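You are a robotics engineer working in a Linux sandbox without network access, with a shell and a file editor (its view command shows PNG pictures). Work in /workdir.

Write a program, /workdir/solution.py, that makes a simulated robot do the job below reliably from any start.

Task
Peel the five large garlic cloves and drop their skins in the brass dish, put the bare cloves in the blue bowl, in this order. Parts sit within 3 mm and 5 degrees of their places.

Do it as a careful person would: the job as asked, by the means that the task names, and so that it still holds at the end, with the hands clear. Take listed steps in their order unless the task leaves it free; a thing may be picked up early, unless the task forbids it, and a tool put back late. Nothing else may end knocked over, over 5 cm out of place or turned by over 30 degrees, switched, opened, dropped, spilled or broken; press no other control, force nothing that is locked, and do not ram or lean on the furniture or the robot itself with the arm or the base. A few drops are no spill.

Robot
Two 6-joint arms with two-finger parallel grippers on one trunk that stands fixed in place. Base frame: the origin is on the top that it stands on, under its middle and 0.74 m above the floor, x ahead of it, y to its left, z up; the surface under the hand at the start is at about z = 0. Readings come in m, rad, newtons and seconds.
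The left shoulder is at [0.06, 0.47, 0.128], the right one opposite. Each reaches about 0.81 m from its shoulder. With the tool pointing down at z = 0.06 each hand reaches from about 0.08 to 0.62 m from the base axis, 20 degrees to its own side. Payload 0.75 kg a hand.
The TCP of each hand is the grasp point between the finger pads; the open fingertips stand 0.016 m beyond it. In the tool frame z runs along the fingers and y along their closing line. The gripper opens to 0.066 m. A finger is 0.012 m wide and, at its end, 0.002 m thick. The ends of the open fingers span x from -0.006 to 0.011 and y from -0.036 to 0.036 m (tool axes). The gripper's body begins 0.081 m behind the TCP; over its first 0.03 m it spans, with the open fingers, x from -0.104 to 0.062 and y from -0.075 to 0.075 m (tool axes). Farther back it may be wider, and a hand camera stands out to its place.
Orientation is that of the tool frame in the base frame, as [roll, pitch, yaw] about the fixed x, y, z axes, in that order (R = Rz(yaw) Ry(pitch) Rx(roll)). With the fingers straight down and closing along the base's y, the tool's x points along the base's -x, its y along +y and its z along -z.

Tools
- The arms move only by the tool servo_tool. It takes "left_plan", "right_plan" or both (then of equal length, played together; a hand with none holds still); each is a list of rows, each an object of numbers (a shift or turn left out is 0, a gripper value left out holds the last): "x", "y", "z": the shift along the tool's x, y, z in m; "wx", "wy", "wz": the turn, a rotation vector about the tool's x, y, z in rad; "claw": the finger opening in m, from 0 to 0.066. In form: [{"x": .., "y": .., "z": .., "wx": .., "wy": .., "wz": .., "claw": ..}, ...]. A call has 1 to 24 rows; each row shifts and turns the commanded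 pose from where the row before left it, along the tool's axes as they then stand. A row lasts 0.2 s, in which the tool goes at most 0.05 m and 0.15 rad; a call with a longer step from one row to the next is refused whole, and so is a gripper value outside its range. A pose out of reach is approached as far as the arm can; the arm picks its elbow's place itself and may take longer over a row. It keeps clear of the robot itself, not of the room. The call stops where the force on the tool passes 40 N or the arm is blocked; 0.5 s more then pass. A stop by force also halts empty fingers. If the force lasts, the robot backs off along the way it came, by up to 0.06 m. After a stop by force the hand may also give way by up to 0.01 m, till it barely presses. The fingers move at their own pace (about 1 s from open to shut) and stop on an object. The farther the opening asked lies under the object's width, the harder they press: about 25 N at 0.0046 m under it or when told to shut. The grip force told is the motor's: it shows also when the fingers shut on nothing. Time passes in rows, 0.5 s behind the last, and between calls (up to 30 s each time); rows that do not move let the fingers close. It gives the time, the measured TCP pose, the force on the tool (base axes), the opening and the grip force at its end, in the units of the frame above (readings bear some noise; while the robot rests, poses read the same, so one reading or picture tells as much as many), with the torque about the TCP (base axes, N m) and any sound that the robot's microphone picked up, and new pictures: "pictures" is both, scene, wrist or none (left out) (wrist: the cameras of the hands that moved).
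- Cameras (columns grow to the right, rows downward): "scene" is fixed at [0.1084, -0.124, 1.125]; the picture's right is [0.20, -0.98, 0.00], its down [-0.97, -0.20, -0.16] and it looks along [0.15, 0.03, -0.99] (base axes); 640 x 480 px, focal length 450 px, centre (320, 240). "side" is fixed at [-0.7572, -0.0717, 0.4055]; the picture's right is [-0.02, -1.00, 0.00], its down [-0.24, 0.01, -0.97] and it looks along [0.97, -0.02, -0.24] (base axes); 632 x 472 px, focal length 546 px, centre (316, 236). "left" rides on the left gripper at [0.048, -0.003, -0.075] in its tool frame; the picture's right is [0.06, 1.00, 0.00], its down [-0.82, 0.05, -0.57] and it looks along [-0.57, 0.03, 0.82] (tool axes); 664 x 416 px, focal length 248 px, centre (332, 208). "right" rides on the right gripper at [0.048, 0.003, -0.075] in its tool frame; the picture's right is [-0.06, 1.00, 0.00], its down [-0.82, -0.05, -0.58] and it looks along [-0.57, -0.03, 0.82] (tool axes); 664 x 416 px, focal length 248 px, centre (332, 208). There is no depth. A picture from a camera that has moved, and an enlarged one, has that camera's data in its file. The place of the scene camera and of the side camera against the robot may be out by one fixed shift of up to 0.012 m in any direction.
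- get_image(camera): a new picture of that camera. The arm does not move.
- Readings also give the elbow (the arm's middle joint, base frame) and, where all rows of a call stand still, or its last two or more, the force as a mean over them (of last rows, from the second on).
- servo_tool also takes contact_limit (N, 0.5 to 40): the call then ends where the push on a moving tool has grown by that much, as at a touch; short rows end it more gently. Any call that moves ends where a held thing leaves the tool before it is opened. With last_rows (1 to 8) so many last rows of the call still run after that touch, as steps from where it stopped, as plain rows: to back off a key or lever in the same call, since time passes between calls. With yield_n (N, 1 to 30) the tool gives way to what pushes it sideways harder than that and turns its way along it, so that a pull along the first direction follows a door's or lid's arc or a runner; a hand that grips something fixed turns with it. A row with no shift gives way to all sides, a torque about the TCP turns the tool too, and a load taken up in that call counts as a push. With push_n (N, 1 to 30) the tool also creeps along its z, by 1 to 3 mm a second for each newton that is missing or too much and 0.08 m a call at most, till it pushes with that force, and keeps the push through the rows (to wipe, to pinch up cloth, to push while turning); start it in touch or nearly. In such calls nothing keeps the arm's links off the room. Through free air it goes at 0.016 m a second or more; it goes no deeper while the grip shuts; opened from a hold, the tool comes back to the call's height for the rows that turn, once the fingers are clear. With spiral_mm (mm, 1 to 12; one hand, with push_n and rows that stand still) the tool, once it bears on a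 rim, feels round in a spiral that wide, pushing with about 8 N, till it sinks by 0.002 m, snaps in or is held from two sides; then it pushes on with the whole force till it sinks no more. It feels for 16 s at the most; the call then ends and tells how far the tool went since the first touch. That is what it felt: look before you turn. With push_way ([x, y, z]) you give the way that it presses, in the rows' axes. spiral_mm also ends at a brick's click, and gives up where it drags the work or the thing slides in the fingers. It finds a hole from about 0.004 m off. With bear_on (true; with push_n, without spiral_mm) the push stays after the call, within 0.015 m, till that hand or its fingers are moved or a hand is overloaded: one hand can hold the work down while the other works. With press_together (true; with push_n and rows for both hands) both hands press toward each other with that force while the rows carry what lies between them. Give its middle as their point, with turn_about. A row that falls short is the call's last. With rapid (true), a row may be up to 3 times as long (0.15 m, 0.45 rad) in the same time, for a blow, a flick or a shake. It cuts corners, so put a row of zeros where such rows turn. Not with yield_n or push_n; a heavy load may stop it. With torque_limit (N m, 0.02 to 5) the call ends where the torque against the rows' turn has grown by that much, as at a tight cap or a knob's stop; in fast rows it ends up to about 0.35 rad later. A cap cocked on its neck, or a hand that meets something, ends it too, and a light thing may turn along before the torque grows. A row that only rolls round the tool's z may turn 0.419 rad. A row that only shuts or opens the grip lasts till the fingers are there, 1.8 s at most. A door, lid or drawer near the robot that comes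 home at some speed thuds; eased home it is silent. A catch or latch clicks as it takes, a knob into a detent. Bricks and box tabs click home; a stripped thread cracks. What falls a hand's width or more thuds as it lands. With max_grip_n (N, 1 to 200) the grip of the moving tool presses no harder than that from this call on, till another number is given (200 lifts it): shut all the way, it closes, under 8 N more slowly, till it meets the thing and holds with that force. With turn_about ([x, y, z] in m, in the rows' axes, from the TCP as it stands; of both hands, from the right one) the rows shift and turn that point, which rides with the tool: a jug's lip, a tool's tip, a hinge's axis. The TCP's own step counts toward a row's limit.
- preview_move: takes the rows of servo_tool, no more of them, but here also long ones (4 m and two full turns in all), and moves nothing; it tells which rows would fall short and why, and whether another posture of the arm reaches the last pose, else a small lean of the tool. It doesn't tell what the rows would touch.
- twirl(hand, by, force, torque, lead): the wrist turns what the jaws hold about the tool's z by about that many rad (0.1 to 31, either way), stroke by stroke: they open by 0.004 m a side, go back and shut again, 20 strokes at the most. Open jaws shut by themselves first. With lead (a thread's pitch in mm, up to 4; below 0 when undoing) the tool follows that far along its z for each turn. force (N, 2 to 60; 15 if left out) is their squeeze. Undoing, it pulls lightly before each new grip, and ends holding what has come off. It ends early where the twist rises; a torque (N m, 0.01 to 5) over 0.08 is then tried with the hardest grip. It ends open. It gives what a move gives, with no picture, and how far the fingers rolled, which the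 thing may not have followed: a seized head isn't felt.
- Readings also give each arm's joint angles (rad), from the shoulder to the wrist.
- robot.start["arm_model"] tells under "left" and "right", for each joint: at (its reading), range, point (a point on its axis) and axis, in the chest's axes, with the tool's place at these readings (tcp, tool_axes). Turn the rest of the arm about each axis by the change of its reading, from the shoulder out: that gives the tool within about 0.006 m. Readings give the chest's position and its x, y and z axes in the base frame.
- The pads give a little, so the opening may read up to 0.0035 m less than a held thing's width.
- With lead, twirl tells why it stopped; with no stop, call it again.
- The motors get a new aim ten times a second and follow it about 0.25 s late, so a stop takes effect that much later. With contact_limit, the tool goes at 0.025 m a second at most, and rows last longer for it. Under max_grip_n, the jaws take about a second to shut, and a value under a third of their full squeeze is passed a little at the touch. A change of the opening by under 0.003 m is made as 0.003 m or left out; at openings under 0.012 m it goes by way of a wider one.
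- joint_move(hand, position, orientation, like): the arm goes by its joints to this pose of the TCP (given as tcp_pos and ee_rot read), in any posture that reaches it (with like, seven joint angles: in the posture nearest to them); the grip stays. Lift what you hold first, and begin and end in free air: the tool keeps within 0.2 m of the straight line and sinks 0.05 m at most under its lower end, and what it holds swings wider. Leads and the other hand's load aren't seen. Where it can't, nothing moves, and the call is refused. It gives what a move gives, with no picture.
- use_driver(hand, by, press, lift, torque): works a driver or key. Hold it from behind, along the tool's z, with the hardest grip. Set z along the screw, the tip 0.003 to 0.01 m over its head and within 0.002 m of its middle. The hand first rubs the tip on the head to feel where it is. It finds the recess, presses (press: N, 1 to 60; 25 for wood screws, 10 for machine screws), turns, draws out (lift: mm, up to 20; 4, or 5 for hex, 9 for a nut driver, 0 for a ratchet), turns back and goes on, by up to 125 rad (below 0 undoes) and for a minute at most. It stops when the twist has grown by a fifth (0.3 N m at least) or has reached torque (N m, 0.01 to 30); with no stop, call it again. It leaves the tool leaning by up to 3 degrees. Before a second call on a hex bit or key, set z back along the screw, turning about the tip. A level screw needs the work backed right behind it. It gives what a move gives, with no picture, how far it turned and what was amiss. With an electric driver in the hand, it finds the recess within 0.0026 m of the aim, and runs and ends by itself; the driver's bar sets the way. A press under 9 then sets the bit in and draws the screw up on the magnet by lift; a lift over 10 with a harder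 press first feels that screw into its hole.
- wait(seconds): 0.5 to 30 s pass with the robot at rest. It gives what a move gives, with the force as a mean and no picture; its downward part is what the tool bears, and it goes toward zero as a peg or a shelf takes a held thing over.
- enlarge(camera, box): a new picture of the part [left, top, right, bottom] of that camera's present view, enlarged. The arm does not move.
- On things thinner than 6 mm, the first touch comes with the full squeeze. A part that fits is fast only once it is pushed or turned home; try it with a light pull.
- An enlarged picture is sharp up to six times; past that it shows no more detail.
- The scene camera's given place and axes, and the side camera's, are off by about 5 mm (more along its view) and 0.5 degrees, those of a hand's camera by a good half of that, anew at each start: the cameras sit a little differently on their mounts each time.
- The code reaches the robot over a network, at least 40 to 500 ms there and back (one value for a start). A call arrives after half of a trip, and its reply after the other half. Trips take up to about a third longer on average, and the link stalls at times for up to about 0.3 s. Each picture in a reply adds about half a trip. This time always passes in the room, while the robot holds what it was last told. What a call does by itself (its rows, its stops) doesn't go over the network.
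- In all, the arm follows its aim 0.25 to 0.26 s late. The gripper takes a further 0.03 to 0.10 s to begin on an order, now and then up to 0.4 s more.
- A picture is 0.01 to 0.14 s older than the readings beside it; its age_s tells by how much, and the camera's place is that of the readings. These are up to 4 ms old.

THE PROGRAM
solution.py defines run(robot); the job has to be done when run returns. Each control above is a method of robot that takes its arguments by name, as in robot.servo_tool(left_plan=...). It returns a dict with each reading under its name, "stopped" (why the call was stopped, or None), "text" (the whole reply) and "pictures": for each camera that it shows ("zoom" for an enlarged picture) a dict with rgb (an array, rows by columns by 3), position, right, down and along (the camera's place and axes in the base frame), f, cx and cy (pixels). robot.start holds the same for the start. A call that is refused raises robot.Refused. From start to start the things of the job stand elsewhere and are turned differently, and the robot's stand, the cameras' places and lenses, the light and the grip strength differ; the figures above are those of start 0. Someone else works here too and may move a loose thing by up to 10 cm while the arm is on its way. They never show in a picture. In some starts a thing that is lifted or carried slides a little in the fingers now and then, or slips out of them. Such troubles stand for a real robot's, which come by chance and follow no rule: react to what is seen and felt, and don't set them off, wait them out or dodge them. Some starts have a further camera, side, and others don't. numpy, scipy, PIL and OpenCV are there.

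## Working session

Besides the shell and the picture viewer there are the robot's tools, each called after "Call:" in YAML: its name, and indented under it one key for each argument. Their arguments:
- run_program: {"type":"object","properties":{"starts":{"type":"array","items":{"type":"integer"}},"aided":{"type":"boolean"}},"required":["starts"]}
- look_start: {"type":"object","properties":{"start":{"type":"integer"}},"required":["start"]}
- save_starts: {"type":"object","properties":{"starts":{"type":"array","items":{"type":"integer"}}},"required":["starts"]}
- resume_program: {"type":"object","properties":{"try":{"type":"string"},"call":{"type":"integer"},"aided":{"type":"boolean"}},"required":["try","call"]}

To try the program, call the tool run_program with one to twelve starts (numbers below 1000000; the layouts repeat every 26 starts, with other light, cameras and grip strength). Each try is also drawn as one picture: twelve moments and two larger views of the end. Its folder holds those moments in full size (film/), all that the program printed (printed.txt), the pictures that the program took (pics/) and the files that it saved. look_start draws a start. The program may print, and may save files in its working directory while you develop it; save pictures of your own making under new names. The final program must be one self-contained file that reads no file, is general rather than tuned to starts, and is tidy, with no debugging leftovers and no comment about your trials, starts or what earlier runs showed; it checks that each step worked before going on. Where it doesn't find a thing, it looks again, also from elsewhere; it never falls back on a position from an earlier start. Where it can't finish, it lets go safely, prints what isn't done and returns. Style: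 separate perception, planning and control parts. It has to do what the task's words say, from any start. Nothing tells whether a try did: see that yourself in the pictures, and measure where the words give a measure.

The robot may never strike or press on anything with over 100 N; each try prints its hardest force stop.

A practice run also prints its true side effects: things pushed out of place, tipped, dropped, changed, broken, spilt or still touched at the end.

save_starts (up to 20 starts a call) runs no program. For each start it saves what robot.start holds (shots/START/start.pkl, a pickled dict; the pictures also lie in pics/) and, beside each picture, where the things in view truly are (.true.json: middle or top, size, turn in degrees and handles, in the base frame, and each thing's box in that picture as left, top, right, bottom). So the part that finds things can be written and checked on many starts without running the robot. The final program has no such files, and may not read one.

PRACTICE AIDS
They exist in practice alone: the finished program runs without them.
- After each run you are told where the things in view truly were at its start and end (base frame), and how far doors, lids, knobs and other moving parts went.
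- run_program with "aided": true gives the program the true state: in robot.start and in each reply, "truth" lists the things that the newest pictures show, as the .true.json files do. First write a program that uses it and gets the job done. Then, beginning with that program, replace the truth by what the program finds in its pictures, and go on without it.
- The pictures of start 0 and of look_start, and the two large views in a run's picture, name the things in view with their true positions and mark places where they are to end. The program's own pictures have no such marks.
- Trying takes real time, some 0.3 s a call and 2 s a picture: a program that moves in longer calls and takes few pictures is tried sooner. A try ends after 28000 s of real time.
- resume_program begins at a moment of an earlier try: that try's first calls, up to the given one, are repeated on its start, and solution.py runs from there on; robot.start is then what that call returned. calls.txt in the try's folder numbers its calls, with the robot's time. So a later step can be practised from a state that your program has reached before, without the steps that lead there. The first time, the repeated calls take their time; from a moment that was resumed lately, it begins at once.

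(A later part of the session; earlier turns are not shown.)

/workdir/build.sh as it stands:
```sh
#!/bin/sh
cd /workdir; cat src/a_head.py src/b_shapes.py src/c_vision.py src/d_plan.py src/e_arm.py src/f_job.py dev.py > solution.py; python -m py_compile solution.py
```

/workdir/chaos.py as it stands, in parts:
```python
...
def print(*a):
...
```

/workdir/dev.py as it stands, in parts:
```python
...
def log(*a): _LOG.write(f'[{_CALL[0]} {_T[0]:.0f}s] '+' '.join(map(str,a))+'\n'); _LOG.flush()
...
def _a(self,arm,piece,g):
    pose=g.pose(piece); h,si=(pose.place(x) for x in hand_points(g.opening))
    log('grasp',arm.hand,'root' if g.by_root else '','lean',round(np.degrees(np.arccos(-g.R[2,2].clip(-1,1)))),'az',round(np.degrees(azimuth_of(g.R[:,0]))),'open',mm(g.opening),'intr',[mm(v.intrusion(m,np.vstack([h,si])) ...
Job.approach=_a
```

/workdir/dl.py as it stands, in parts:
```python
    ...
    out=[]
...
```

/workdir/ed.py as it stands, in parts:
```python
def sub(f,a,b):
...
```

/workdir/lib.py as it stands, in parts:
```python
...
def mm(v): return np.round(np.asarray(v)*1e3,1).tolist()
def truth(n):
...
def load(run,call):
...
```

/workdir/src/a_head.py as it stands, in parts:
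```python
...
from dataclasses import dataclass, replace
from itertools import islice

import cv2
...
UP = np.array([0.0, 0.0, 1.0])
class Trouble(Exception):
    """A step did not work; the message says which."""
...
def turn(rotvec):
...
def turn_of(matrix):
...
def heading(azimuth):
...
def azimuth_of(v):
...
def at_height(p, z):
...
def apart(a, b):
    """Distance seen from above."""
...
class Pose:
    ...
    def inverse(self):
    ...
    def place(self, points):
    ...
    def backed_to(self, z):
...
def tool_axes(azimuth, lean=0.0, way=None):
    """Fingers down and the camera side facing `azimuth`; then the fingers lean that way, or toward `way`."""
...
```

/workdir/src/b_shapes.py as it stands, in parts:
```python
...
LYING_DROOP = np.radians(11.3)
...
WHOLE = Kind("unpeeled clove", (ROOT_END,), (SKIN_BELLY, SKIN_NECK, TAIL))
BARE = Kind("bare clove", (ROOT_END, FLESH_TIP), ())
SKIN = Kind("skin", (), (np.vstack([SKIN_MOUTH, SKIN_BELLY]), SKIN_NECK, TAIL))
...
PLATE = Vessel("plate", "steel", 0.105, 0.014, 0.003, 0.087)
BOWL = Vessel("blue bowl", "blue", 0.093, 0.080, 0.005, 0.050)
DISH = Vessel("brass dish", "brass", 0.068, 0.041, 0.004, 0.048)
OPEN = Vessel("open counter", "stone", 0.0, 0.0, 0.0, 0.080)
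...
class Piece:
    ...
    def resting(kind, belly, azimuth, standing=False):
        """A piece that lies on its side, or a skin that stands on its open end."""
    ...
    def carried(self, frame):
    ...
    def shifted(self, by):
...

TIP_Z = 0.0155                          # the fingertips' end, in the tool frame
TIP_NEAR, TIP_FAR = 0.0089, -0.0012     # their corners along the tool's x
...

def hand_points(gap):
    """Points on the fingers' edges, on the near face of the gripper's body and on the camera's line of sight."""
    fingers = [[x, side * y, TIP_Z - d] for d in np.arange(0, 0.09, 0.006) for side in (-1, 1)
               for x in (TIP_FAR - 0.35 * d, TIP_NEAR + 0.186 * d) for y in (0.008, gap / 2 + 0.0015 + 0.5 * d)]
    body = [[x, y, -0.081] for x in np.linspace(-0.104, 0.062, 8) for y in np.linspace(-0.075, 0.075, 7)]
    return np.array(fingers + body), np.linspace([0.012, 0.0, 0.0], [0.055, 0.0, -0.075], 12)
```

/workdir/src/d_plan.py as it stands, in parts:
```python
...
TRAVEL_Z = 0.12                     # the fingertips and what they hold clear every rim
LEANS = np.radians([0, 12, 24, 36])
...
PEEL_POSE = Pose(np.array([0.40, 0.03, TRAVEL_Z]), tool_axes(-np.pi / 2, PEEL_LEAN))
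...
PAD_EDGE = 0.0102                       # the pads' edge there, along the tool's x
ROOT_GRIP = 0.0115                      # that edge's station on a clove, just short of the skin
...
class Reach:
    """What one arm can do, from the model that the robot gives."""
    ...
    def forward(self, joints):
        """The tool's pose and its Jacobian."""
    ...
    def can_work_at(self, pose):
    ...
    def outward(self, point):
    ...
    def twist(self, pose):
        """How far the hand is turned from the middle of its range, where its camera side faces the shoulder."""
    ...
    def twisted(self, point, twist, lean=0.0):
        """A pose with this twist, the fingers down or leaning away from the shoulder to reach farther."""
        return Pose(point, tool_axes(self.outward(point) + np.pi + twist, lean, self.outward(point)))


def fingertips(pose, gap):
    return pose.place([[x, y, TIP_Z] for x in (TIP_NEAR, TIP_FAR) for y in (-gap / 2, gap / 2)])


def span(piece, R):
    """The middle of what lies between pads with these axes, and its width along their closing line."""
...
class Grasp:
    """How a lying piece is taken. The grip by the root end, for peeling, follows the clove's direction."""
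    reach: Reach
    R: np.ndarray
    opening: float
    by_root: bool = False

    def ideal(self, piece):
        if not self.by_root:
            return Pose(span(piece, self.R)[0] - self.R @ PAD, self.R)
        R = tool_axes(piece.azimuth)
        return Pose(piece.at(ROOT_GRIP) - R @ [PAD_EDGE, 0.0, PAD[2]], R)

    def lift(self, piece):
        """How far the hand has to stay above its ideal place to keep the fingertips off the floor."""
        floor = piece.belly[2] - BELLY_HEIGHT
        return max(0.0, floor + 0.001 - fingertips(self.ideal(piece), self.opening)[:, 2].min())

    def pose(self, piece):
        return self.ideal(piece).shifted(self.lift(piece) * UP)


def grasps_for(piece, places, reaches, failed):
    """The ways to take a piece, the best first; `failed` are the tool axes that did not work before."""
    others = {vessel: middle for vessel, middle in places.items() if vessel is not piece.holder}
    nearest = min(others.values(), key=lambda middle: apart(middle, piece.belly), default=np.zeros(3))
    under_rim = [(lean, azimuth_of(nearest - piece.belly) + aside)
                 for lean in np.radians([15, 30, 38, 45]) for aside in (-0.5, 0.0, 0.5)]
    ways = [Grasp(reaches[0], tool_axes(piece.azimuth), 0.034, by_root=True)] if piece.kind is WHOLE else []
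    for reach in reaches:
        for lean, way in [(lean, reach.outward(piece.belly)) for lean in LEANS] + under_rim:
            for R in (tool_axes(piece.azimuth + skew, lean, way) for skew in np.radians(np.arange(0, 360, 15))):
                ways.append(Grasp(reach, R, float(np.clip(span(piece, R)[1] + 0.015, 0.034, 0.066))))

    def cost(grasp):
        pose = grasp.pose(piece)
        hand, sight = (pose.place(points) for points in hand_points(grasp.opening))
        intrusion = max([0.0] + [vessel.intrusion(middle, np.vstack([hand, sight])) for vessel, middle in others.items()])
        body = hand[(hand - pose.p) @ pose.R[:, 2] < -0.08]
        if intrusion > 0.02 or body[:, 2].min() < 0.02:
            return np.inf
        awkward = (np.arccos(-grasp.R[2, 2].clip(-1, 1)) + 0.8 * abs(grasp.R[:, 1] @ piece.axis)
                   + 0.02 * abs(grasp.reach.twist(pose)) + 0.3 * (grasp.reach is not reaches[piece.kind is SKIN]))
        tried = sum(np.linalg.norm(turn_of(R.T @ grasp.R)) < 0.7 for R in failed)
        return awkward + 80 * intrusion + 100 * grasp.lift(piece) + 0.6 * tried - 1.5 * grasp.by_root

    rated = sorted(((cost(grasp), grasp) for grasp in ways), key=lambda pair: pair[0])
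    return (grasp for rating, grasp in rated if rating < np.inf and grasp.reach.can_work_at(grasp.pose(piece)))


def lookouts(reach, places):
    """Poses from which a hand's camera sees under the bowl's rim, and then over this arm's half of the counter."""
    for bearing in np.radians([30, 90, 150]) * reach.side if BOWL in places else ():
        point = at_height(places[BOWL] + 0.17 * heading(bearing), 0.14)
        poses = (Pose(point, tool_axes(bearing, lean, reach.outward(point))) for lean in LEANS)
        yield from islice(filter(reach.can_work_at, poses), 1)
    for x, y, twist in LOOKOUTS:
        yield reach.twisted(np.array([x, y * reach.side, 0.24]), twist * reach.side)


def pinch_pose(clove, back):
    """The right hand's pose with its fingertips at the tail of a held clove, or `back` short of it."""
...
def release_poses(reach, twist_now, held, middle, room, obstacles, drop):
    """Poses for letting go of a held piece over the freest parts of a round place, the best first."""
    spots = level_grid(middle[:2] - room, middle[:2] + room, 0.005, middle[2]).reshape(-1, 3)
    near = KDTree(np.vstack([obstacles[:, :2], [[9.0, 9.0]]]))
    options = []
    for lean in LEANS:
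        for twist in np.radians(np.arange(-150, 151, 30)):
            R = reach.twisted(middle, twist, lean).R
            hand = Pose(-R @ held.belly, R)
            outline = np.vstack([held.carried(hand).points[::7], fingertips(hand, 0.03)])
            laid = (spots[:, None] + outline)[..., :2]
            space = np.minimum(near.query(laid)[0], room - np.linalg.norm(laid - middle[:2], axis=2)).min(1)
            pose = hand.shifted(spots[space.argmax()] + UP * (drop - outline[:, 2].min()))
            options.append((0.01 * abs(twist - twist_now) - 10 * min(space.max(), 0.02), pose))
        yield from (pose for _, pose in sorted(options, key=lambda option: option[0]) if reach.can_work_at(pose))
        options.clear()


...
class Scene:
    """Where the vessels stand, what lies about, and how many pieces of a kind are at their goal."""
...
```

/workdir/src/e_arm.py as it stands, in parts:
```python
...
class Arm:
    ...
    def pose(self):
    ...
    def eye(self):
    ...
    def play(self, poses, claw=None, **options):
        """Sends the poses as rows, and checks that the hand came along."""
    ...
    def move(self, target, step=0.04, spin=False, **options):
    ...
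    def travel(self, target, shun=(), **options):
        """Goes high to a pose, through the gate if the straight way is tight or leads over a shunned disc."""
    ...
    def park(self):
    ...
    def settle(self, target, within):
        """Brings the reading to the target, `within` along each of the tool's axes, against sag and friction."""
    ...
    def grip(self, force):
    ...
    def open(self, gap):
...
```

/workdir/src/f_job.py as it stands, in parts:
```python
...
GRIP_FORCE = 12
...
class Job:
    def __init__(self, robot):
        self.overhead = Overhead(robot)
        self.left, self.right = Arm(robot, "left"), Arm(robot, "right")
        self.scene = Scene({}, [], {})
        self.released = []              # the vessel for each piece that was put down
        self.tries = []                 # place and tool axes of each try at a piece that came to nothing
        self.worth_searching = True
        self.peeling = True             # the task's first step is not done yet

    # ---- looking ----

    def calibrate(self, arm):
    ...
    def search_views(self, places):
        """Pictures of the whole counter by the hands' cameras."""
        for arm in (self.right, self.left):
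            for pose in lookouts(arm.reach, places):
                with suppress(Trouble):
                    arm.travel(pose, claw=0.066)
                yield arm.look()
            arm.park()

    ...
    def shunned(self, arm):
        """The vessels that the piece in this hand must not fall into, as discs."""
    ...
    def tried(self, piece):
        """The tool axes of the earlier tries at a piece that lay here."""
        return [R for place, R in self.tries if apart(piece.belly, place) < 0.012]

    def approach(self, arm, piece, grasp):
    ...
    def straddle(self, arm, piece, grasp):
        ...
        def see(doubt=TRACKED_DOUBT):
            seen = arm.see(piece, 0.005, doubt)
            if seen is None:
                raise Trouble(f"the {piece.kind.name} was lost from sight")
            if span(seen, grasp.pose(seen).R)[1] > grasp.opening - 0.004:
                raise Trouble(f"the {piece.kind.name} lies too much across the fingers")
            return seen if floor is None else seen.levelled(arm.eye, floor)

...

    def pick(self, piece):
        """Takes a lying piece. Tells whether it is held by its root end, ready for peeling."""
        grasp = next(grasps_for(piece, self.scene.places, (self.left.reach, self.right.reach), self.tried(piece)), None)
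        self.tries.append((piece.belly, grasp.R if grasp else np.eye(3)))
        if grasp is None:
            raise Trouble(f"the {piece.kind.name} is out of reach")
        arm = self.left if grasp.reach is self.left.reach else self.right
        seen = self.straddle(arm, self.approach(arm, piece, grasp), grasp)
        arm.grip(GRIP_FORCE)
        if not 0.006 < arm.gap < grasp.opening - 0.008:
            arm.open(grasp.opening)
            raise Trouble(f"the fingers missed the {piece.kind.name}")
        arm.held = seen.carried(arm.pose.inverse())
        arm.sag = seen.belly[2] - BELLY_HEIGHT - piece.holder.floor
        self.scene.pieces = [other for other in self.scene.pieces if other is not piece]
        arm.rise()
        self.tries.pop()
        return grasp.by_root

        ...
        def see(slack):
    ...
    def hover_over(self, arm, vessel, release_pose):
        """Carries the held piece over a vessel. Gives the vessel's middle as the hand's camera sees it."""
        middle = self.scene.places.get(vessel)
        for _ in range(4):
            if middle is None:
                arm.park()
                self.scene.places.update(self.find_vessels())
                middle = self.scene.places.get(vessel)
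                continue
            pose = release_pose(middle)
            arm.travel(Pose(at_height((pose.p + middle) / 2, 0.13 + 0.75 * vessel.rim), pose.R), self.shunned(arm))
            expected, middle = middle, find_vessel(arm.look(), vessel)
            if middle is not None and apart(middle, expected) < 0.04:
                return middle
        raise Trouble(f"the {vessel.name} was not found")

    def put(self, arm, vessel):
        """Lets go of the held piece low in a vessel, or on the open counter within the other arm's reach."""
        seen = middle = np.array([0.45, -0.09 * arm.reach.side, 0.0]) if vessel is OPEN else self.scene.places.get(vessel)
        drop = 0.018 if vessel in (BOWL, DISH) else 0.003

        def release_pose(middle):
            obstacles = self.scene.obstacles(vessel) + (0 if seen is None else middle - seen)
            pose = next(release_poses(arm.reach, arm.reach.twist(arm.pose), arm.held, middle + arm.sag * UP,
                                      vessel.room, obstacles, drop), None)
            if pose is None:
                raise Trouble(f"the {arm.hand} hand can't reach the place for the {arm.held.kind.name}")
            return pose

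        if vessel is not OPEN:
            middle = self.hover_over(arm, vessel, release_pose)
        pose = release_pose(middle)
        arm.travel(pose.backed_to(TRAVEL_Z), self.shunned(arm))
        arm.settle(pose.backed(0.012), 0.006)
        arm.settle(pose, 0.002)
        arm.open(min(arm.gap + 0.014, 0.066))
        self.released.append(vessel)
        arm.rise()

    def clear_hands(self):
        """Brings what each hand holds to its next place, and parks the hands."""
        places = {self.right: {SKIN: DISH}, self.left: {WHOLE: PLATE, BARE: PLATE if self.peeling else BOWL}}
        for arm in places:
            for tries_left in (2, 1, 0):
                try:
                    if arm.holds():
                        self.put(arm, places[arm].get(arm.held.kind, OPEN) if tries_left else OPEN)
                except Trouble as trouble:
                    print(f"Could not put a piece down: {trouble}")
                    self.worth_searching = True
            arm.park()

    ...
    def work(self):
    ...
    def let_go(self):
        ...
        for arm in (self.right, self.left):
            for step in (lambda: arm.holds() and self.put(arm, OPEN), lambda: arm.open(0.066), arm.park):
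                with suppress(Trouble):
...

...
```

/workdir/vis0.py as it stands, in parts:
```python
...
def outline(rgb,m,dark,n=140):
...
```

```bash
cd /workdir/runs/020_start3; python ../../mont.py 3 0.8 d0340_p.jpg d0345_p.jpg d0363_m.jpg d0372_p.jpg d0380_m.jpg d0424_m.jpg; ls -la ../../w/a.png w/a.png 2>/dev/null
```

```text
-rw-r--r-- 1 agent agent 449312 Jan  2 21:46 ../../w/a.pngTraceback (most recent call last):
  File "/workdir/runs/020_start3/../../mont.py", line 13, in <module>
    mont(sys.argv[3:],'w/a.png',int(sys.argv[1]),float(sys.argv[2]))
    ~~~~^^^^^^^^^^^^^^^^^^^^^^^^^^^^^^^^^^^^^^^^^^^^^^^^^^^^^^^^^^^^
  File "/workdir/runs/020_start3/../../mont.py", line 11, in mont
    W.save(out)
    ~~~~~~^^^^^
    fp = builtins.open(filename, "w+b")
FileNotFoundError: [Errno 2] No such file or directory: 'w/a.png'
```

View /workdir/w/a.png

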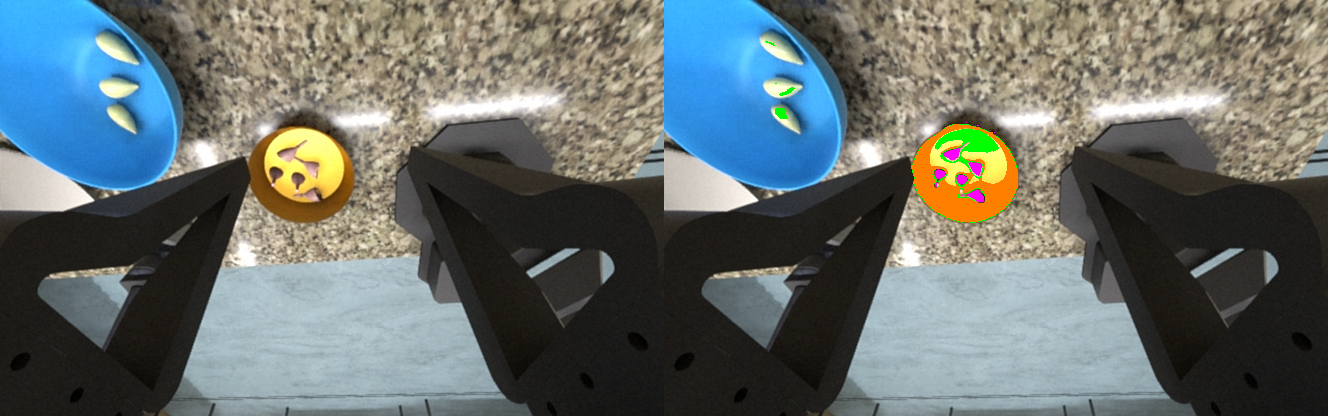

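```bash
cd /workdir; R=runs/020_start3; python mont.py 3 0.8 $R/d0340_p.jpg $R/d0345_p.jpg $R/d0363_m.jpg $R/d0372_p.jpg $R/d0380_m.jpg $R/d0424_m.jpg
```

```text
(no output)
```

View /workdir/w/a.png

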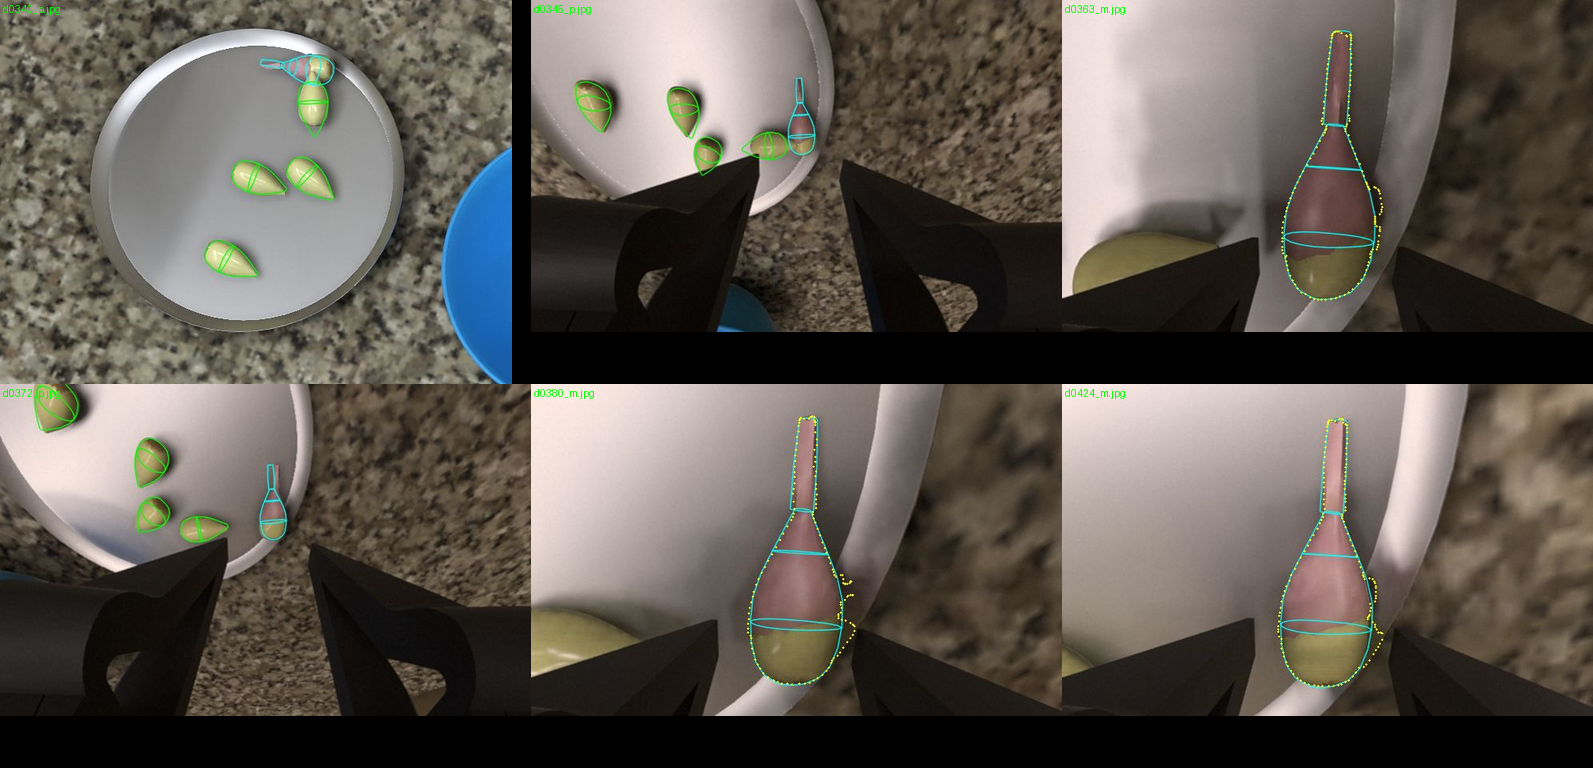

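```bash
cd /workdir; cat t14.py | head -30; cat t16.py; cat ed.py; cat mkexp.py body1.py; grep -h "vessel plate" runs/020_start3/log.txt | sed -n '18,30p'
```

```text
# find_pieces on logged views against the truth
from lib import *
import sys,time
H={v.name:v for v in (PLATE,BOWL,DISH,OPEN)}
for run in sys.argv[1:]:
    T={int(l.split()[0]):eval(l.split('truth ')[1]) for l in open(f'runs/{run}/trace.txt') if ' truth ' in l}
    E=[];M=[];bad=[];t0=time.time()
    for f in sorted(glob.glob(f'runs/{run}/d*_p.pkl')):
        c=int(f.split('/')[2][1:5]); v,k=load(run,c); h=H.get(k,OPEN if k==0 else PLATE)
        if h in(BOWL,DISH) or c not in T: continue
        find_pieces.dbg=[]; P=find_pieces(v,h)
        for p,m in zip(P,find_pieces.dbg):
            g=[t for t in T[c] if t[0]==('clove' if p.kind is SKIN else 'garli')]
            if not g: bad.append((c,p.kind.name[0],m,'none')); continue
            t=min(g,key=lambda t:apart(np.array(t[1])*1e-3,p.belly)+0.003*abs(wrapped(np.radians(t[2]-90)-p.azimuth)))
            whole=any(s[0]=='clove' and abs(s[2]-t[2])<4 and np.linalg.norm(np.subtract(s[1],t[1]))<20 for s in T[c]) if p.kind is not SKIN else False
            e=np.degrees(wrapped(np.radians(t[2]-90*0)-p.azimuth)); E.append(e); M.append(m)
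            if p.kind is not SKIN and whole!=(p.kind is WHOLE) or apart(np.array(t[1])*1e-3,p.belly)>0.04: bad.append((c,p.kind.name[0],float(m),'w' if v.pose.p[2]<.7 else 'o'))
    print(run,len(E),np.percentile(E,[5,25,50,75,95]).round(),np.percentile(M,[0,5,50]),bad,round(time.time()-t0))
from lib import *
import time
s=pickle.load(open('shots/19/start.pkl','rb')); L,R=Reach(s,'left'),Reach(s,'right')
def desc(g,p,places):
    if g is None: return 'NONE'
    pose=g.pose(p); h,si=(pose.place(x) for x in hand_points(g.opening)); i=max(v.intrusion(m,np.vstack([h,si])) for v,m in places.items() if v is not p.holder)
    return f"{'L' if g.reach is L else 'R'}{np.degrees(np.arccos(-g.R[2,2].clip(-1,1))):.0f}/{g.opening*1e3:.0f}/{max(i,0)*1e3:.0f}"
if __name__=='__main__':
  for places in ({PLATE:np.array([.15,.19,0]),BOWL:np.array([.24,-.05,0]),DISH:np.array([.12,-.24,0])},{PLATE:np.array([.15,.28,0]),BOWL:np.array([.24,.05,0]),DISH:np.array([.12,-.14,0])}):
    print([ [np.round(p.p[:2],2).tolist() for p in lookouts(r,places) if p.p[2]<.2] for r in (L,R)])
    for r in (0.068,0.095,0.125):
      for d in (0,90):
        out=[];t=time.time()
        for b in range(-150,181,30):
            p=Piece.resting(BARE,at_height(places[BOWL]+r*heading(np.radians(b)),0.008),np.radians(b+d))
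            out.append(desc(next(grasps_for(p,places,(L,R),[]),None),p,places))
        print(r,d,*out,round((time.time()-t)/12,1))
def sub(f,a,b):
    s=open(f).read(); assert s.count(a)==1,(f,a,s.count(a))
    open(f,'w').write(s.replace(a,b))
A,B,C,D,E,F=['/workdir/src/'+x+'.py' for x in('a_head','b_shapes','c_vision','d_plan','e_arm','f_job')]
# usage: mkexp.py RUN body.py  -> solution.py that rebuilds the Job in a resumed try
import sys,base64,zlib
from lib import *
def pic(f):
    j=json.load(open(f[:-4]+'.json')); j['rgb']=np.array(Image.open(f).convert('RGB')); return j
run=sys.argv[1]; n=int(run.split('start')[1]); s=pickle.load(open(f'shots/{n}/start.pkl','rb'))
class R: start=s
cal={}
for h,k in(('left',1),('right',2)):
    a=Arm(R,h); v=View.of(pic(f'runs/{run}/pics/00{k}_zoom.png'),a.lens.tint); m,ok=fit_mount(replace(v,pose=a.lens.pose),a.gap); cal[h]=(m.p,m.R)
blob=base64.b64encode(zlib.compress(pickle.dumps((s,cal)))).decode()
src=''.join(open(f'src/{f}.py').read() for f in('a_head','b_shapes','c_vision','d_plan','e_arm','f_job'))+open('dev.py').read()
src+=f'''
import base64,zlib
_S,_CAL=_pk.loads(zlib.decompress(base64.b64decode("{blob}")))
def run(robot):
    r=_Robot(robot); r.start=_S; job=Job(r); now=robot.wait(seconds=0.5)
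    for a in(job.left,job.right):
        a.reading=now; a.command=a.pose; a.lens=replace(a.lens,pose=Pose(*_CAL[a.hand]))
    body(job,r)
'''+open(sys.argv[2]).read()
open('solution.py','w').write(src)
def body(job,robot):
    global MOST_ROUNDS
    job.released=[DISH]
    for k in range(3):
        try:
            job.clear_hands(); job.survey()
            p=job.next_piece()
            if p.kind is not SKIN: return
            job.pick(p)
        except Trouble as t:
            print(t); job.worth_searching=True
    job.clear_hands()
[452 542s] vessel plate [256.0, 104.0] [74 91] [13  3]
[475 567s] vessel plate [276.0, 98.0] [75 90] [10  4]
[536 654s] vessel plate [312.0, 114.0] [85 88] [0 5]
[548 667s] vessel plate [312.0, 116.0] [85 89] [0 5]
[560 680s] vessel plate [312.0, 116.0] [85 89] [0 5]
[572 692s] vessel plate [312.0, 114.0] [85 88] [0 5]
[581 705s] vessel plate [312.0, 114.0] [85 88] [0 5]
[592 718s] vessel plate [312.0, 116.0] [85 89] [0 5]
[601 730s] vessel plate [314.0, 114.0] [86 87] [0 5]
[641 776s] vessel plate [312.0, 116.0] [85 89] [0 5]
[681 823s] vessel plate [312.0, 118.0] [88 88] [0 6]
[725 873s] vessel plate [312.0, 118.0] [91 88] [0 6]
[767 924s] vessel plate [312.0, 118.0] [98 88] [0 5]
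```

```bash
cd /workdir; cat > t18.py <<'EOF'
from lib import *
import re,glob
out={'u':[], 'b':[]}
for f in sorted(glob.glob('runs/016_*/log.txt')+glob.glob('runs/020_*/log.txt')):
    plate=None; first=True; pend=None
    for l in open(f):
        if '>> survey' in l: pend=True
        m=re.search(r'vessel plate \[([-\d.]+), ([-\d.]+)\]',l)
        if m and pend: plate=np.array([float(m[1]),float(m[2]),0])*1e-3
        if 'pieces plate' in l and pend:
            pend=False
            for k,xy,az,_ in eval(l.split('pieces plate')[1]):
                if k=='s' or az=='up': continue
                p=Piece.resting(WHOLE if k=='u' else BARE,np.array([xy[0]*1e-3,xy[1]*1e-3,0.011]),np.radians(az))
                g=Grasp(None,tool_axes(p.azimuth),0.034,by_root=k=='u')
                r=np.hypot(*(fingertips(g.pose(p),g.opening)-plate).T[:2]).max()
                out[k].append((round(r*1e3),f[5:16]))
for k,v in out.items():
    print(k,len(v),np.percentile([x[0] for x in v],[50,90,95,99,100]),sorted(set(x for x in v if x[0]>88))[:40])
EOF
python t18.py
```

```text
u 379 [ 55.    82.   104.2  110.22 117.  ] [(103, '020_start3/'), (104, '020_start20'), (104, '020_start3/'), (106, '020_start3/'), (107, '020_start3/'), (108, '020_start3/'), (109, '020_start3/'), (110, '020_start3/'), (111, '020_start3/'), (115, '020_start3/'), (117, '020_start3/')]
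b 608 [ 60.  74.  76.  83. 178.] [(178, '020_start20')]
```

```bash
cd /workdir; cp -r src w/src_v4; cat > /tmp/e1.py <<'EOF'
import sys; sys.path.insert(0,'/workdir')
from ed import *
sub(D,'''    """How a lying piece is taken. The grip by the root end, for peeling, follows the clove's direction."""
    reach: Reach
    R: np.ndarray
    opening: float
    by_root: bool = False
''','''    """How a lying piece is taken. The grip by the root end, for peeling, follows the clove's direction.

    With `drag` the piece is not lifted, only drawn so far out of an awkward spot.
    """
    reach: Reach
    R: np.ndarray
    opening: float
    by_root: bool = False
    drag: np.ndarray = None
''')
s=open(D).read()
a=s.index('def grasps_for'); b=s.index('def lookouts')
s=s[:a]+'''def grasps_for(piece, places, reaches, failed, dragging):
    """The ways to take a piece or to drag it, the best first; `failed` are the tool axes that did not work."""
    home = places.get(piece.holder)
    others = {vessel: middle for vessel, middle in places.items() if vessel is not piece.holder}
    nearest = min(others.values(), key=lambda middle: apart(middle, piece.belly), default=np.zeros(3))
    free = heading(azimuth_of(piece.belly - nearest if home is None else home - piece.belly))
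    under_rim = [(lean, azimuth_of(nearest - piece.belly) + aside)
                 for lean in np.radians([15, 30, 38, 45]) for aside in (-0.5, 0.0, 0.5)]
    ways = []
    if piece.kind is WHOLE and not dragging:
        ways.append(Grasp(reaches[0], tool_axes(piece.azimuth), 0.034, by_root=True))
    for reach in reaches:
        for lean, way in [(lean, reach.outward(piece.belly)) for lean in LEANS] + under_rim:
            for R in (tool_axes(piece.azimuth + skew, lean, way) for skew in np.radians(np.arange(0, 360, 15))):
                opening = float(np.clip(span(piece, R)[1] + 0.015, 0.034, WIDE_OPEN))
                ways.append(Grasp(reach, R, WIDE_OPEN, drag=0.025 * free) if dragging else Grasp(reach, R, opening))

    def cost(grasp):
        pose = grasp.pose(piece)
        hand, sight = (pose.place(points) for points in hand_points(grasp.opening))
        intrusion = max([0.0] + [other.intrusion(at, np.vstack([hand, sight])) for other, at in others.items()])
        body = hand[(hand - pose.p) @ pose.R[:, 2] < -0.08]
        askew = abs(grasp.R[:, 0] @ free if dragging else grasp.R[:, 1] @ piece.axis)
        cramped = piece.holder is PLATE and not dragging and (
            askew > 0.55 or max(apart(tip, home) for tip in fingertips(pose, grasp.opening)) > PLATE.radius - 0.01)
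        if cramped or intrusion > 0.02 or body[:, 2].min() < 0.02:
            return np.inf
        awkward = (np.arccos(-grasp.R[2, 2].clip(-1, 1)) + 0.8 * askew + 0.02 * abs(grasp.reach.twist(pose))
                   + 0.3 * (grasp.reach is not reaches[piece.kind is SKIN]))
        tried = sum(np.linalg.norm(turn_of(R.T @ grasp.R)) < 0.7 for R in failed)
        return awkward + 80 * intrusion + 100 * grasp.lift(piece) + 0.6 * tried - 1.5 * grasp.by_root

    rated = sorted(((cost(grasp), grasp) for grasp in ways), key=lambda pair: pair[0])
    return (grasp for rating, grasp in rated if rating < np.inf and grasp.reach.can_work_at(grasp.pose(piece)))


def choose_grasp(piece, places, reaches, failed):
    """The best grip; a drag instead where no grip fits, or after every second try that failed."""
    modes = (True, False) if len(failed) % 3 == 2 else (False, True)
    return next((grasp for mode in modes for grasp in grasps_for(piece, places, reaches, failed, mode)), None)


'''+s[b:]
open(D,'w').write(s)
sub(D,'''        poses = (Pose(point, tool_axes(bearing, lean, reach.outward(point))) for lean in LEANS)
        yield from islice(filter(reach.can_work_at, poses), 1)
''','''        yield from filter(None, [reach.upright(point, bearing)])
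''')
sub(D,'''        return Pose(point, tool_axes(self.outward(point) + np.pi + twist, lean, self.outward(point)))
''','''        return Pose(point, tool_axes(self.outward(point) + np.pi + twist, lean, self.outward(point)))

    def upright(self, point, azimuth):
        """A pose at this point that leans no more than it has to; None if the point is out of reach."""
        poses = (Pose(point, tool_axes(azimuth, lean, self.outward(point))) for lean in LEANS)
        return next(filter(self.can_work_at, poses), None)
''')
sub(A,"from itertools import islice\n","")
sub(D,'''            pose = hand.shifted(spots[space.argmax()] + UP * (drop - outline[:, 2].min()))
''','''            best = np.argmax(np.minimum(space, 0.025) - 0.01 * np.linalg.norm(spots - reach.shoulder, axis=1))
            pose = hand.shifted(spots[best] + UP * (drop - outline[:, 2].min()))
''')
sub(B,'''TIP_Z = 0.0155 ''','''WIDE_OPEN = 0.066
TIP_Z = 0.0155 ''')
sub(B,'''


def hand_points''','''

def hand_points''') if '\n\n\n\ndef hand_points' in open(B).read() else None
s=open(F).read().replace('claw=0.066','claw=WIDE_OPEN').replace('0.014, 0.066)','0.014, WIDE_OPEN)').replace('arm.open(0.066)','arm.open(WIDE_OPEN)'); open(F,'w').write(s)
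sub(F,'''        self.tries = []                 # place and tool axes of each try at a piece that came to nothing
''','''        self.tries = []                 # the piece and the tool's axes for each try that came to nothing
''')
sub(F,'''        """The tool axes of the earlier tries at a piece that lay here."""
        return [R for place, R in self.tries if apart(piece.belly, place) < 0.012]
''','''        """The tool axes of the earlier tries at such a piece in this place."""
        return [R for old, R in self.tries if old.kind is piece.kind and apart(piece.belly, old.belly) < 0.018]
''')
sub(F,'''            seen = arm.see(piece, 0.005, doubt)
            if seen is None:
''','''            seen = arm.see(piece, 0.005, doubt) or (None if grasp.drag is None else piece)
            if seen is None:
''')
sub(F,'''    def pick(self, piece):
        """Takes a lying piece. Tells whether it is held by its root end, ready for peeling."""
        grasp = next(grasps_for(piece, self.scene.places, (self.left.reach, self.right.reach), self.tried(piece)), None)
        self.tries.append((piece.belly, grasp.R if grasp else np.eye(3)))
''','''    def drag(self, arm, piece, grasp):
        """Draws a straddled piece along by its top, with the fingertips higher than the plate's rim."""
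        width = span(piece, grasp.R)[1]
        arm.settle(grasp.pose(piece).shifted((PLATE.rim - PLATE.floor) * UP), (0.003, 0.003, 0.0008))
        arm.play([arm.command] * 3, claw=0.8 * width, max_grip_n=GRIP_FORCE)
        with suppress(Trouble):
            arm.move(arm.command.shifted(grasp.drag), step=0.005)
        arm.open(min(width + 0.01, WIDE_OPEN))

    def pick(self, piece):
        """Takes a lying piece, or frees it. Tells whether it is held by its root end, ready for peeling."""
        grasp = choose_grasp(piece, self.scene.places, (self.left.reach, self.right.reach), self.tried(piece))
        self.tries.append((piece, grasp.R if grasp else np.eye(3)))
''')
sub(F,'''        arm.grip(GRIP_FORCE)
        if not 0.006''','''        if grasp.drag is not None:
            self.drag(arm, seen, grasp)
            return False
        arm.grip(GRIP_FORCE)
        if not 0.006''')
sub(F,'''            arm.travel(Pose(at_height((pose.p + middle) / 2, 0.13 + 0.75 * vessel.rim), pose.R), self.shunned(arm))
''','''            hover = arm.reach.upright(at_height((pose.p + middle) / 2, 0.13 + 0.75 * vessel.rim), azimuth_of(pose.R[:, 0]))
            arm.travel(hover or pose.backed_to(TRAVEL_Z), self.shunned(arm))
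''')
sub(F,'''        places = {self.right: {SKIN: DISH}, self.left: {WHOLE: PLATE, BARE: PLATE if self.peeling else BOWL}}
        for arm in places:
''','''        places = {self.right: {SKIN: DISH, BARE: OPEN if self.peeling else BOWL},
                  self.left: {WHOLE: PLATE, BARE: PLATE if self.peeling else BOWL}}
        for arm in places:
''')
sub(F,'''                    self.worth_searching = True
            arm.park()
''','''                    self.worth_searching = True
            arm.park()
        if self.left.held or self.right.held:
            raise Trouble("a hand is not free")
''')
sub('/workdir/dev.py',"'root' if g.by_root else ''","'root' if g.by_root else 'DRAG' if g.drag is not None else ''")
EOF
python /tmp/e1.py && ./build.sh && cat lib.py | head -20; sed -i 's/next(grasps_for(p,places,(L,R),\[\]),None)/choose_grasp(p,places,(L,R),[])/' t16.py; python t16.py
```

```text
import glob,os
for _f in ('a_head','b_shapes','c_vision','d_plan','e_arm','f_job'): exec(compile(open(f'/workdir/src/{_f}.py').read(),_f,'exec'))
import pickle,json
from dl import sheet,zooms
np.set_printoptions(precision=3,suppress=True,linewidth=170)
def mm(v): return np.round(np.asarray(v)*1e3,1).tolist()
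def truth(n):
    T={}
    for f in glob.glob(f'/workdir/shots/{n}/pics/*.true.json'):
        for t in json.load(open(f))['things']:
            T.setdefault(t['name'],[])
            if t['centre'] not in [u['centre'] for u in T[t['name']]]: T[t['name']].append(t)
    return T
def draw(v,pieces):
    im=np.ascontiguousarray(v.rgb.copy())
    for p in pieces:
        for part in p.kind.parts: cv2.polylines(im,[cv2.convexHull(((v.project(p.pose.place(part))-.5)*16).astype(np.int32))],True,{WHOLE:(0,255,255),BARE:(0,255,0),SKIN:(255,0,0)}[p.kind],1,cv2.LINE_AA,4)
    return im
from PIL import Image
def load(run,call):
[[[0.39, 0.03], [0.24, 0.12], [0.09, 0.03]], [[0.39, -0.14], [0.24, -0.22], [0.09, -0.14]]]
0.068 0 R38/35/11 R45/35/8 R38/35/11 R45/35/4 R45/35/4 R45/36/8 L45/36/8 L45/35/4 L45/35/4 L45/35/4 R38/35/11 L30/35/19 0.3
0.068 90 R38/51/7 R38/51/7 R38/51/7 R45/51/0 R45/51/0 R45/48/2 L45/48/11 L45/51/0 L45/51/0 L45/51/0 L45/48/2 L30/51/16 0.3
0.095 0 R30/35/0 R30/35/0 R30/35/0 R30/35/0 R30/35/0 R30/35/0 L30/35/0 L30/35/0 L30/35/0 L30/35/0 R30/35/0 L30/35/0 0.3
0.095 90 R30/48/0 R30/48/0 R30/48/0 R30/48/0 R30/48/0 R30/48/0 L30/48/0 L30/48/0 L30/48/0 L24/50/0 L30/48/0 L15/51/8 0.3
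0.125 0 R15/35/0 R12/35/0 R15/35/0 R15/35/0 R15/35/0 R0/35/4 L15/35/0 L15/35/0 L15/35/0 L12/35/0 L15/35/0 L15/35/0 0.3
0.125 90 R15/35/0 R0/50/0 R15/35/0 R15/35/0 R15/35/0 R15/35/1 L15/35/0 L15/35/0 L15/35/0 L0/50/0 L15/35/0 L15/35/0 0.3
[[[0.39, 0.14], [0.24, 0.22], [0.09, 0.14]], [[0.39, -0.03], [0.24, -0.12], [0.09, -0.03]]]
0.068 0 L38/35/11 R45/35/8 R38/35/11 R45/35/4 R45/36/8 L45/36/8 L45/35/4 L45/35/4 L45/35/4 L45/35/4 L45/35/4 L45/36/8 0.3
0.068 90 L30/51/16 R38/51/7 R38/51/7 R45/51/0 R45/48/2 L45/48/11 L45/51/0 L45/51/0 L45/51/0 L45/51/0 L45/51/0 L45/48/2 0.3
0.095 0 L30/35/0 R30/35/0 R30/35/0 R30/35/0 R30/35/0 L30/35/0 L30/35/0 L30/35/0 L30/35/0 L30/35/0 L30/35/0 L30/35/0 0.3
0.095 90 L30/51/0 R24/50/1 R30/48/0 R30/48/0 R30/48/0 L30/48/0 L30/48/0 L30/48/0 L30/48/0 L30/48/0 L30/48/0 L45/48/0 0.3
0.125 0 L15/35/0 L0/35/4 R15/35/0 R15/35/0 R15/35/0 L0/35/4 L15/35/0 L15/35/0 L15/35/0 L12/35/0 L15/35/0 L0/35/4 0.3
0.125 90 L15/35/0 L0/50/0 R15/35/0 R15/35/0 R15/35/0 L15/35/1 L15/35/0 L15/35/0 L15/35/0 L0/50/0 L15/35/1 L15/35/1 0.3
```

```bash
cd /workdir; cat > t19.py <<'EOF'
# kinematic dry run of put() for many layouts
from lib import *
import time,sys,collections
rng=np.random.default_rng(int(sys.argv[1]) if len(sys.argv)>1 else 0)
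def ik(reach,q,pose):
    for _ in range(30):
        tool,J=reach.forward(q); e=np.r_[pose.p-tool.p,turn_of(pose.R@tool.R.T)]
        if np.linalg.norm(e)<1e-4: break
        q=q+J.T@np.linalg.solve(J@J.T+1e-5*np.eye(6),e)
    return q
class FA(Arm):
    def __init__(s,start,hand):
        s.hand=hand; s.reach=Reach(start,hand); s.q=s.reach.zero.copy(); s.command=s.reach.tool; s.held=None; s.sag=0.004; s.n=0; s.lean=0
    pose=property(lambda s:s.command); joints=property(lambda s:s.q); gap=0.018; push=0
    def play(s,poses,claw=None,**o):
        for p in poses: s.q=ik(s.reach,s.q,p); s.command=p; s.n+=1
    def look(s,*a): return None
stats=collections.Counter(); t0=time.time()
for n in range(26):
    st=pickle.load(open(f'shots/{n}/start.pkl','rb')); T=truth(n)
    def pl(k): return np.array([t for name,v in T.items() if k in name for t in v][0]['centre'])
    base={PLATE:at_height(pl('plate'),.003),BOWL:at_height(pl('bowl'),.005),DISH:at_height(pl('dish'),.004)}
    for trial in range(4):
        places={v:m+at_height(rng.normal(0,.008,3),0)+(0 if trial<2 else rng.uniform(0,.1)*heading(rng.uniform(-1.8,1.8))) for v,m in base.items()}
        if any(apart(places[a],places[b])<a.radius+b.radius-0.015 for a,b in((PLATE,BOWL),(BOWL,DISH))): continue
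        for hand,kind,vessel in(('left',BARE,PLATE),('left',BARE,BOWL),('right',SKIN,DISH),('right',BARE,BOWL),('right',BARE,OPEN),('left',SKIN,OPEN)):
            job=Job.__new__(Job); job.released=[]; job.peeling=vessel is not BOWL
            arm=FA(st,hand)
            P=[Piece.resting(kind,at_height(places[v]+rng.uniform(0,v.room-.02)*heading(rng.uniform(0,6.3)),.01),rng.uniform(0,6.3)) for v in([vessel]*int(rng.integers(0,5)) if vessel is not OPEN else [])]
            job.scene=Scene(dict(places),P,{})
            find_vessel=lambda view,v:places[v]+at_height(rng.normal(0,.008,3),0)
            try:
                if vessel is PLATE: arm.travel(PEEL_POSE); arm.held=Piece(BARE,Pose(np.array([PAD_EDGE-ROOT_GRIP,0,.007]),np.diag([1,-1,-1.])@turn([0,LYING_DROOP,0])))
                elif vessel is DISH:
                    c=Piece(WHOLE,PEEL_POSE@Pose(np.array([PAD_EDGE-ROOT_GRIP,0,.007]),np.diag([1,-1,-1.])@turn([0,LYING_DROOP,0]))); pp=pinch_pose(c,0); arm.travel(pp); arm.held=Piece(SKIN,pp.inverse()@c.pose)
                else:
                    p=Piece.resting(kind,at_height(places[PLATE]+rng.uniform(0,.06)*heading(rng.uniform(0,6.3)) if hand=='left' else [rng.uniform(.35,.5),rng.uniform(-.4,-.1),0],.011),rng.uniform(0,6.3))
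                    g=next(g for g in grasps_for(p,places,(arm.reach,arm.reach),[],False)); arm.travel(g.pose(p).backed_to(TRAVEL_Z)); arm.held=p.carried(g.pose(p).inverse())
                job.put(arm,vessel); lean=np.degrees(np.arccos(-arm.pose.R[2,2].clip(-1,1))); arm.park(); r='ok%d'%(round(lean/12)*12)
            except (Trouble,StopIteration) as e:
                r='FAIL'
                if not(hand=='right' and vessel is BOWL): print(n,trial,hand,vessel.name,mm(places.get(vessel,[0,0])[:2]),e,mm(arm.pose.p))
            stats[(hand,vessel.name,trial>=2,r)]+=1
for k in sorted(stats): print(k,stats[k])
print(time.time()-t0)
EOF
timeout 560 python t19.py
```

```text
Traceback (most recent call last):
  File "/workdir/t19.py", line 22, in <module>
    base={PLATE:at_height(pl('plate'),.003),BOWL:at_height(pl('bowl'),.005),DISH:at_height(pl('dish'),.004)}
                                                           ~~^^^^^^^^
  File "/workdir/t19.py", line 21, in pl
    def pl(k): return np.array([t for name,v in T.items() if k in name for t in v][0]['centre'])
                               ~~~~~~~~~~~~~~~~~~~~~~~~~~~~~~~~~~~~~~~~~~~~~~~~~~~^^^
IndexError: list index out of range
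```

```bash
cd /workdir; python -c "
from lib import *
T=truth(0); print({k:v[0]['centre'] for k,v in T.items()})
for n in range(26): print(n,[k for k in truth(n) if 'clove' not in k and 'garlic' not in k],end='; ')"
```

```text
{'large clove skin': [0.067, 0.191, 0.01], 'large garlic clove': [0.082, 0.186, 0.012], 'brass dish': [0.12, -0.24, 0.021], 'steel plate': [0.132, 0.19, 0.007]}
0 ['brass dish', 'steel plate']; 1 ['brass dish', 'steel plate']; 2 ['brass dish', 'steel plate']; 3 ['steel plate', 'brass dish']; 4 ['steel plate', 'peeling bowl']; 5 ['steel plate', 'brass dish']; 6 ['steel plate']; 7 ['brass dish', 'steel plate']; 8 ['steel plate', 'brass dish', 'peeling bowl']; 9 ['steel plate', 'brass dish']; 10 ['steel plate', 'brass dish']; 11 ['steel plate', 'brass dish']; 12 ['steel plate', 'brass dish']; 13 ['brass dish', 'steel plate']; 14 ['brass dish', 'steel plate']; 15 ['steel plate', 'brass dish', 'peeling bowl']; 16 ['brass dish', 'steel plate']; 17 ['steel plate', 'brass dish']; 18 ['steel plate', 'brass dish']; 19 ['steel plate', 'peeling bowl']; 20 ['steel plate', 'brass dish']; 21 ['brass dish', 'steel plate']; 22 ['steel plate', 'brass dish']; 23 ['steel plate', 'brass dish']; 24 ['steel plate', 'brass dish']; 25 ['steel plate']; 
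```

```bash
cd /workdir; python - <<'EOF'
import re,glob,pickle
Lay={}
for f in sorted(glob.glob('runs/*/log.txt')):
    n=int(f.split('start')[1].split('/')[0])%26; d={}
    for l in open(f):
        m=re.search(r'vessel (plate|blue bowl|brass dish) \[([-\d.]+), ([-\d.]+)',l)
        if m and m[1] not in d: d[m[1]]=(float(m[2])/1e3,float(m[3])/1e3)
        if len(d)==3: Lay.setdefault(n,d); break
print(len(Lay),sorted(Lay)); pickle.dump(Lay,open('w/layouts.pkl','wb'))
for n in sorted(Lay): print(n,list(Lay[n].values()))
EOF
python - <<'EOF'
s=open('/workdir/t19.py').read()
a=s.index("for n in range(26):"); b=s.index("    for trial")
s=s[:a]+'''Lay=pickle.load(open('w/layouts.pkl','rb'))
for n in Lay:
    st=pickle.load(open(f'shots/{n}/start.pkl','rb'))
    base={v:at_height(Lay[n][v.name],v.floor) for v in(PLATE,BOWL,DISH)}
'''+s[b:]
open('/workdir/t19.py','w').write(s)
EOF
timeout 560 python t19.py
```

```text
24 [0, 1, 2, 3, 4, 5, 6, 7, 8, 9, 10, 11, 12, 13, 14, 15, 16, 17, 18, 19, 20, 21, 22, 24]
0 [(0.134, 0.182), (0.24, -0.054), (0.122, -0.24)]
1 [(0.088, 0.166), (0.238, -0.048), (0.12, -0.24)]
2 [(0.172, 0.192), (0.22, -0.042), (0.106, -0.23)]
3 [(0.222, 0.196), (0.232, -0.048), (0.114, -0.236)]
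4 [(0.218, 0.328), (0.246, 0.104), (0.128, -0.086)]
5 [(0.114, 0.184), (0.25, -0.058), (0.13, -0.248)]
6 [(0.176, 0.238), (0.192, -0.014), (0.074, -0.204)]
7 [(0.114, 0.186), (0.236, -0.058), (0.118, -0.246)]
8 [(0.184, 0.19), (0.24, -0.048), (0.122, -0.234)]
9 [(0.104, 0.19), (0.232, -0.058), (0.114, -0.246)]
10 [(0.214, 0.174), (0.244, -0.064), (0.124, -0.254)]
11 [(0.15, 0.174), (0.24, -0.058), (0.122, -0.244)]
12 [(0.218, 0.202), (0.248, -0.054), (0.13, -0.242)]
13 [(0.11, 0.188), (0.244, -0.046), (0.126, -0.234)]
14 [(0.186, 0.184), (0.244, -0.06), (0.126, -0.248)]
15 [(0.15, 0.234), (0.238, -0.004), (0.118, -0.192)]
16 [(0.19, 0.168), (0.236, -0.056), (0.118, -0.246)]
17 [(0.206, 0.162), (0.244, -0.054), (0.126, -0.24)]
18 [(0.184, 0.178), (0.238, -0.056), (0.12, -0.246)]
19 [(0.072, 0.256), (0.236, 0.046), (0.118, -0.144)]
20 [(0.16, 0.17), (0.244, -0.056), (0.124, -0.244)]
21 [(0.09, 0.186), (0.234, -0.054), (0.114, -0.242)]
22 [(0.204, 0.258), (0.258, 0.004), (0.14, -0.184)]
24 [(0.196, 0.19), (0.242, -0.056), (0.122, -0.244)]Traceback (most recent call last):
  File "/workdir/t19.py", line 39, in <module>
    job.put(arm,vessel); lean=np.degrees(np.arccos(-arm.pose.R[2,2].clip(-1,1))); arm.park(); r='ok%d'%(round(lean/12)*12)
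    ~~~~~~~^^^^^^^^^^^^
  File "f_job", line 248, in put
  File "f_job", line 229, in hover_over
  File "c_vision", line 137, in find_vessel
  File "c_vision", line 122, in __init__
AttributeError: 'NoneType' object has no attribute 'shows'
```

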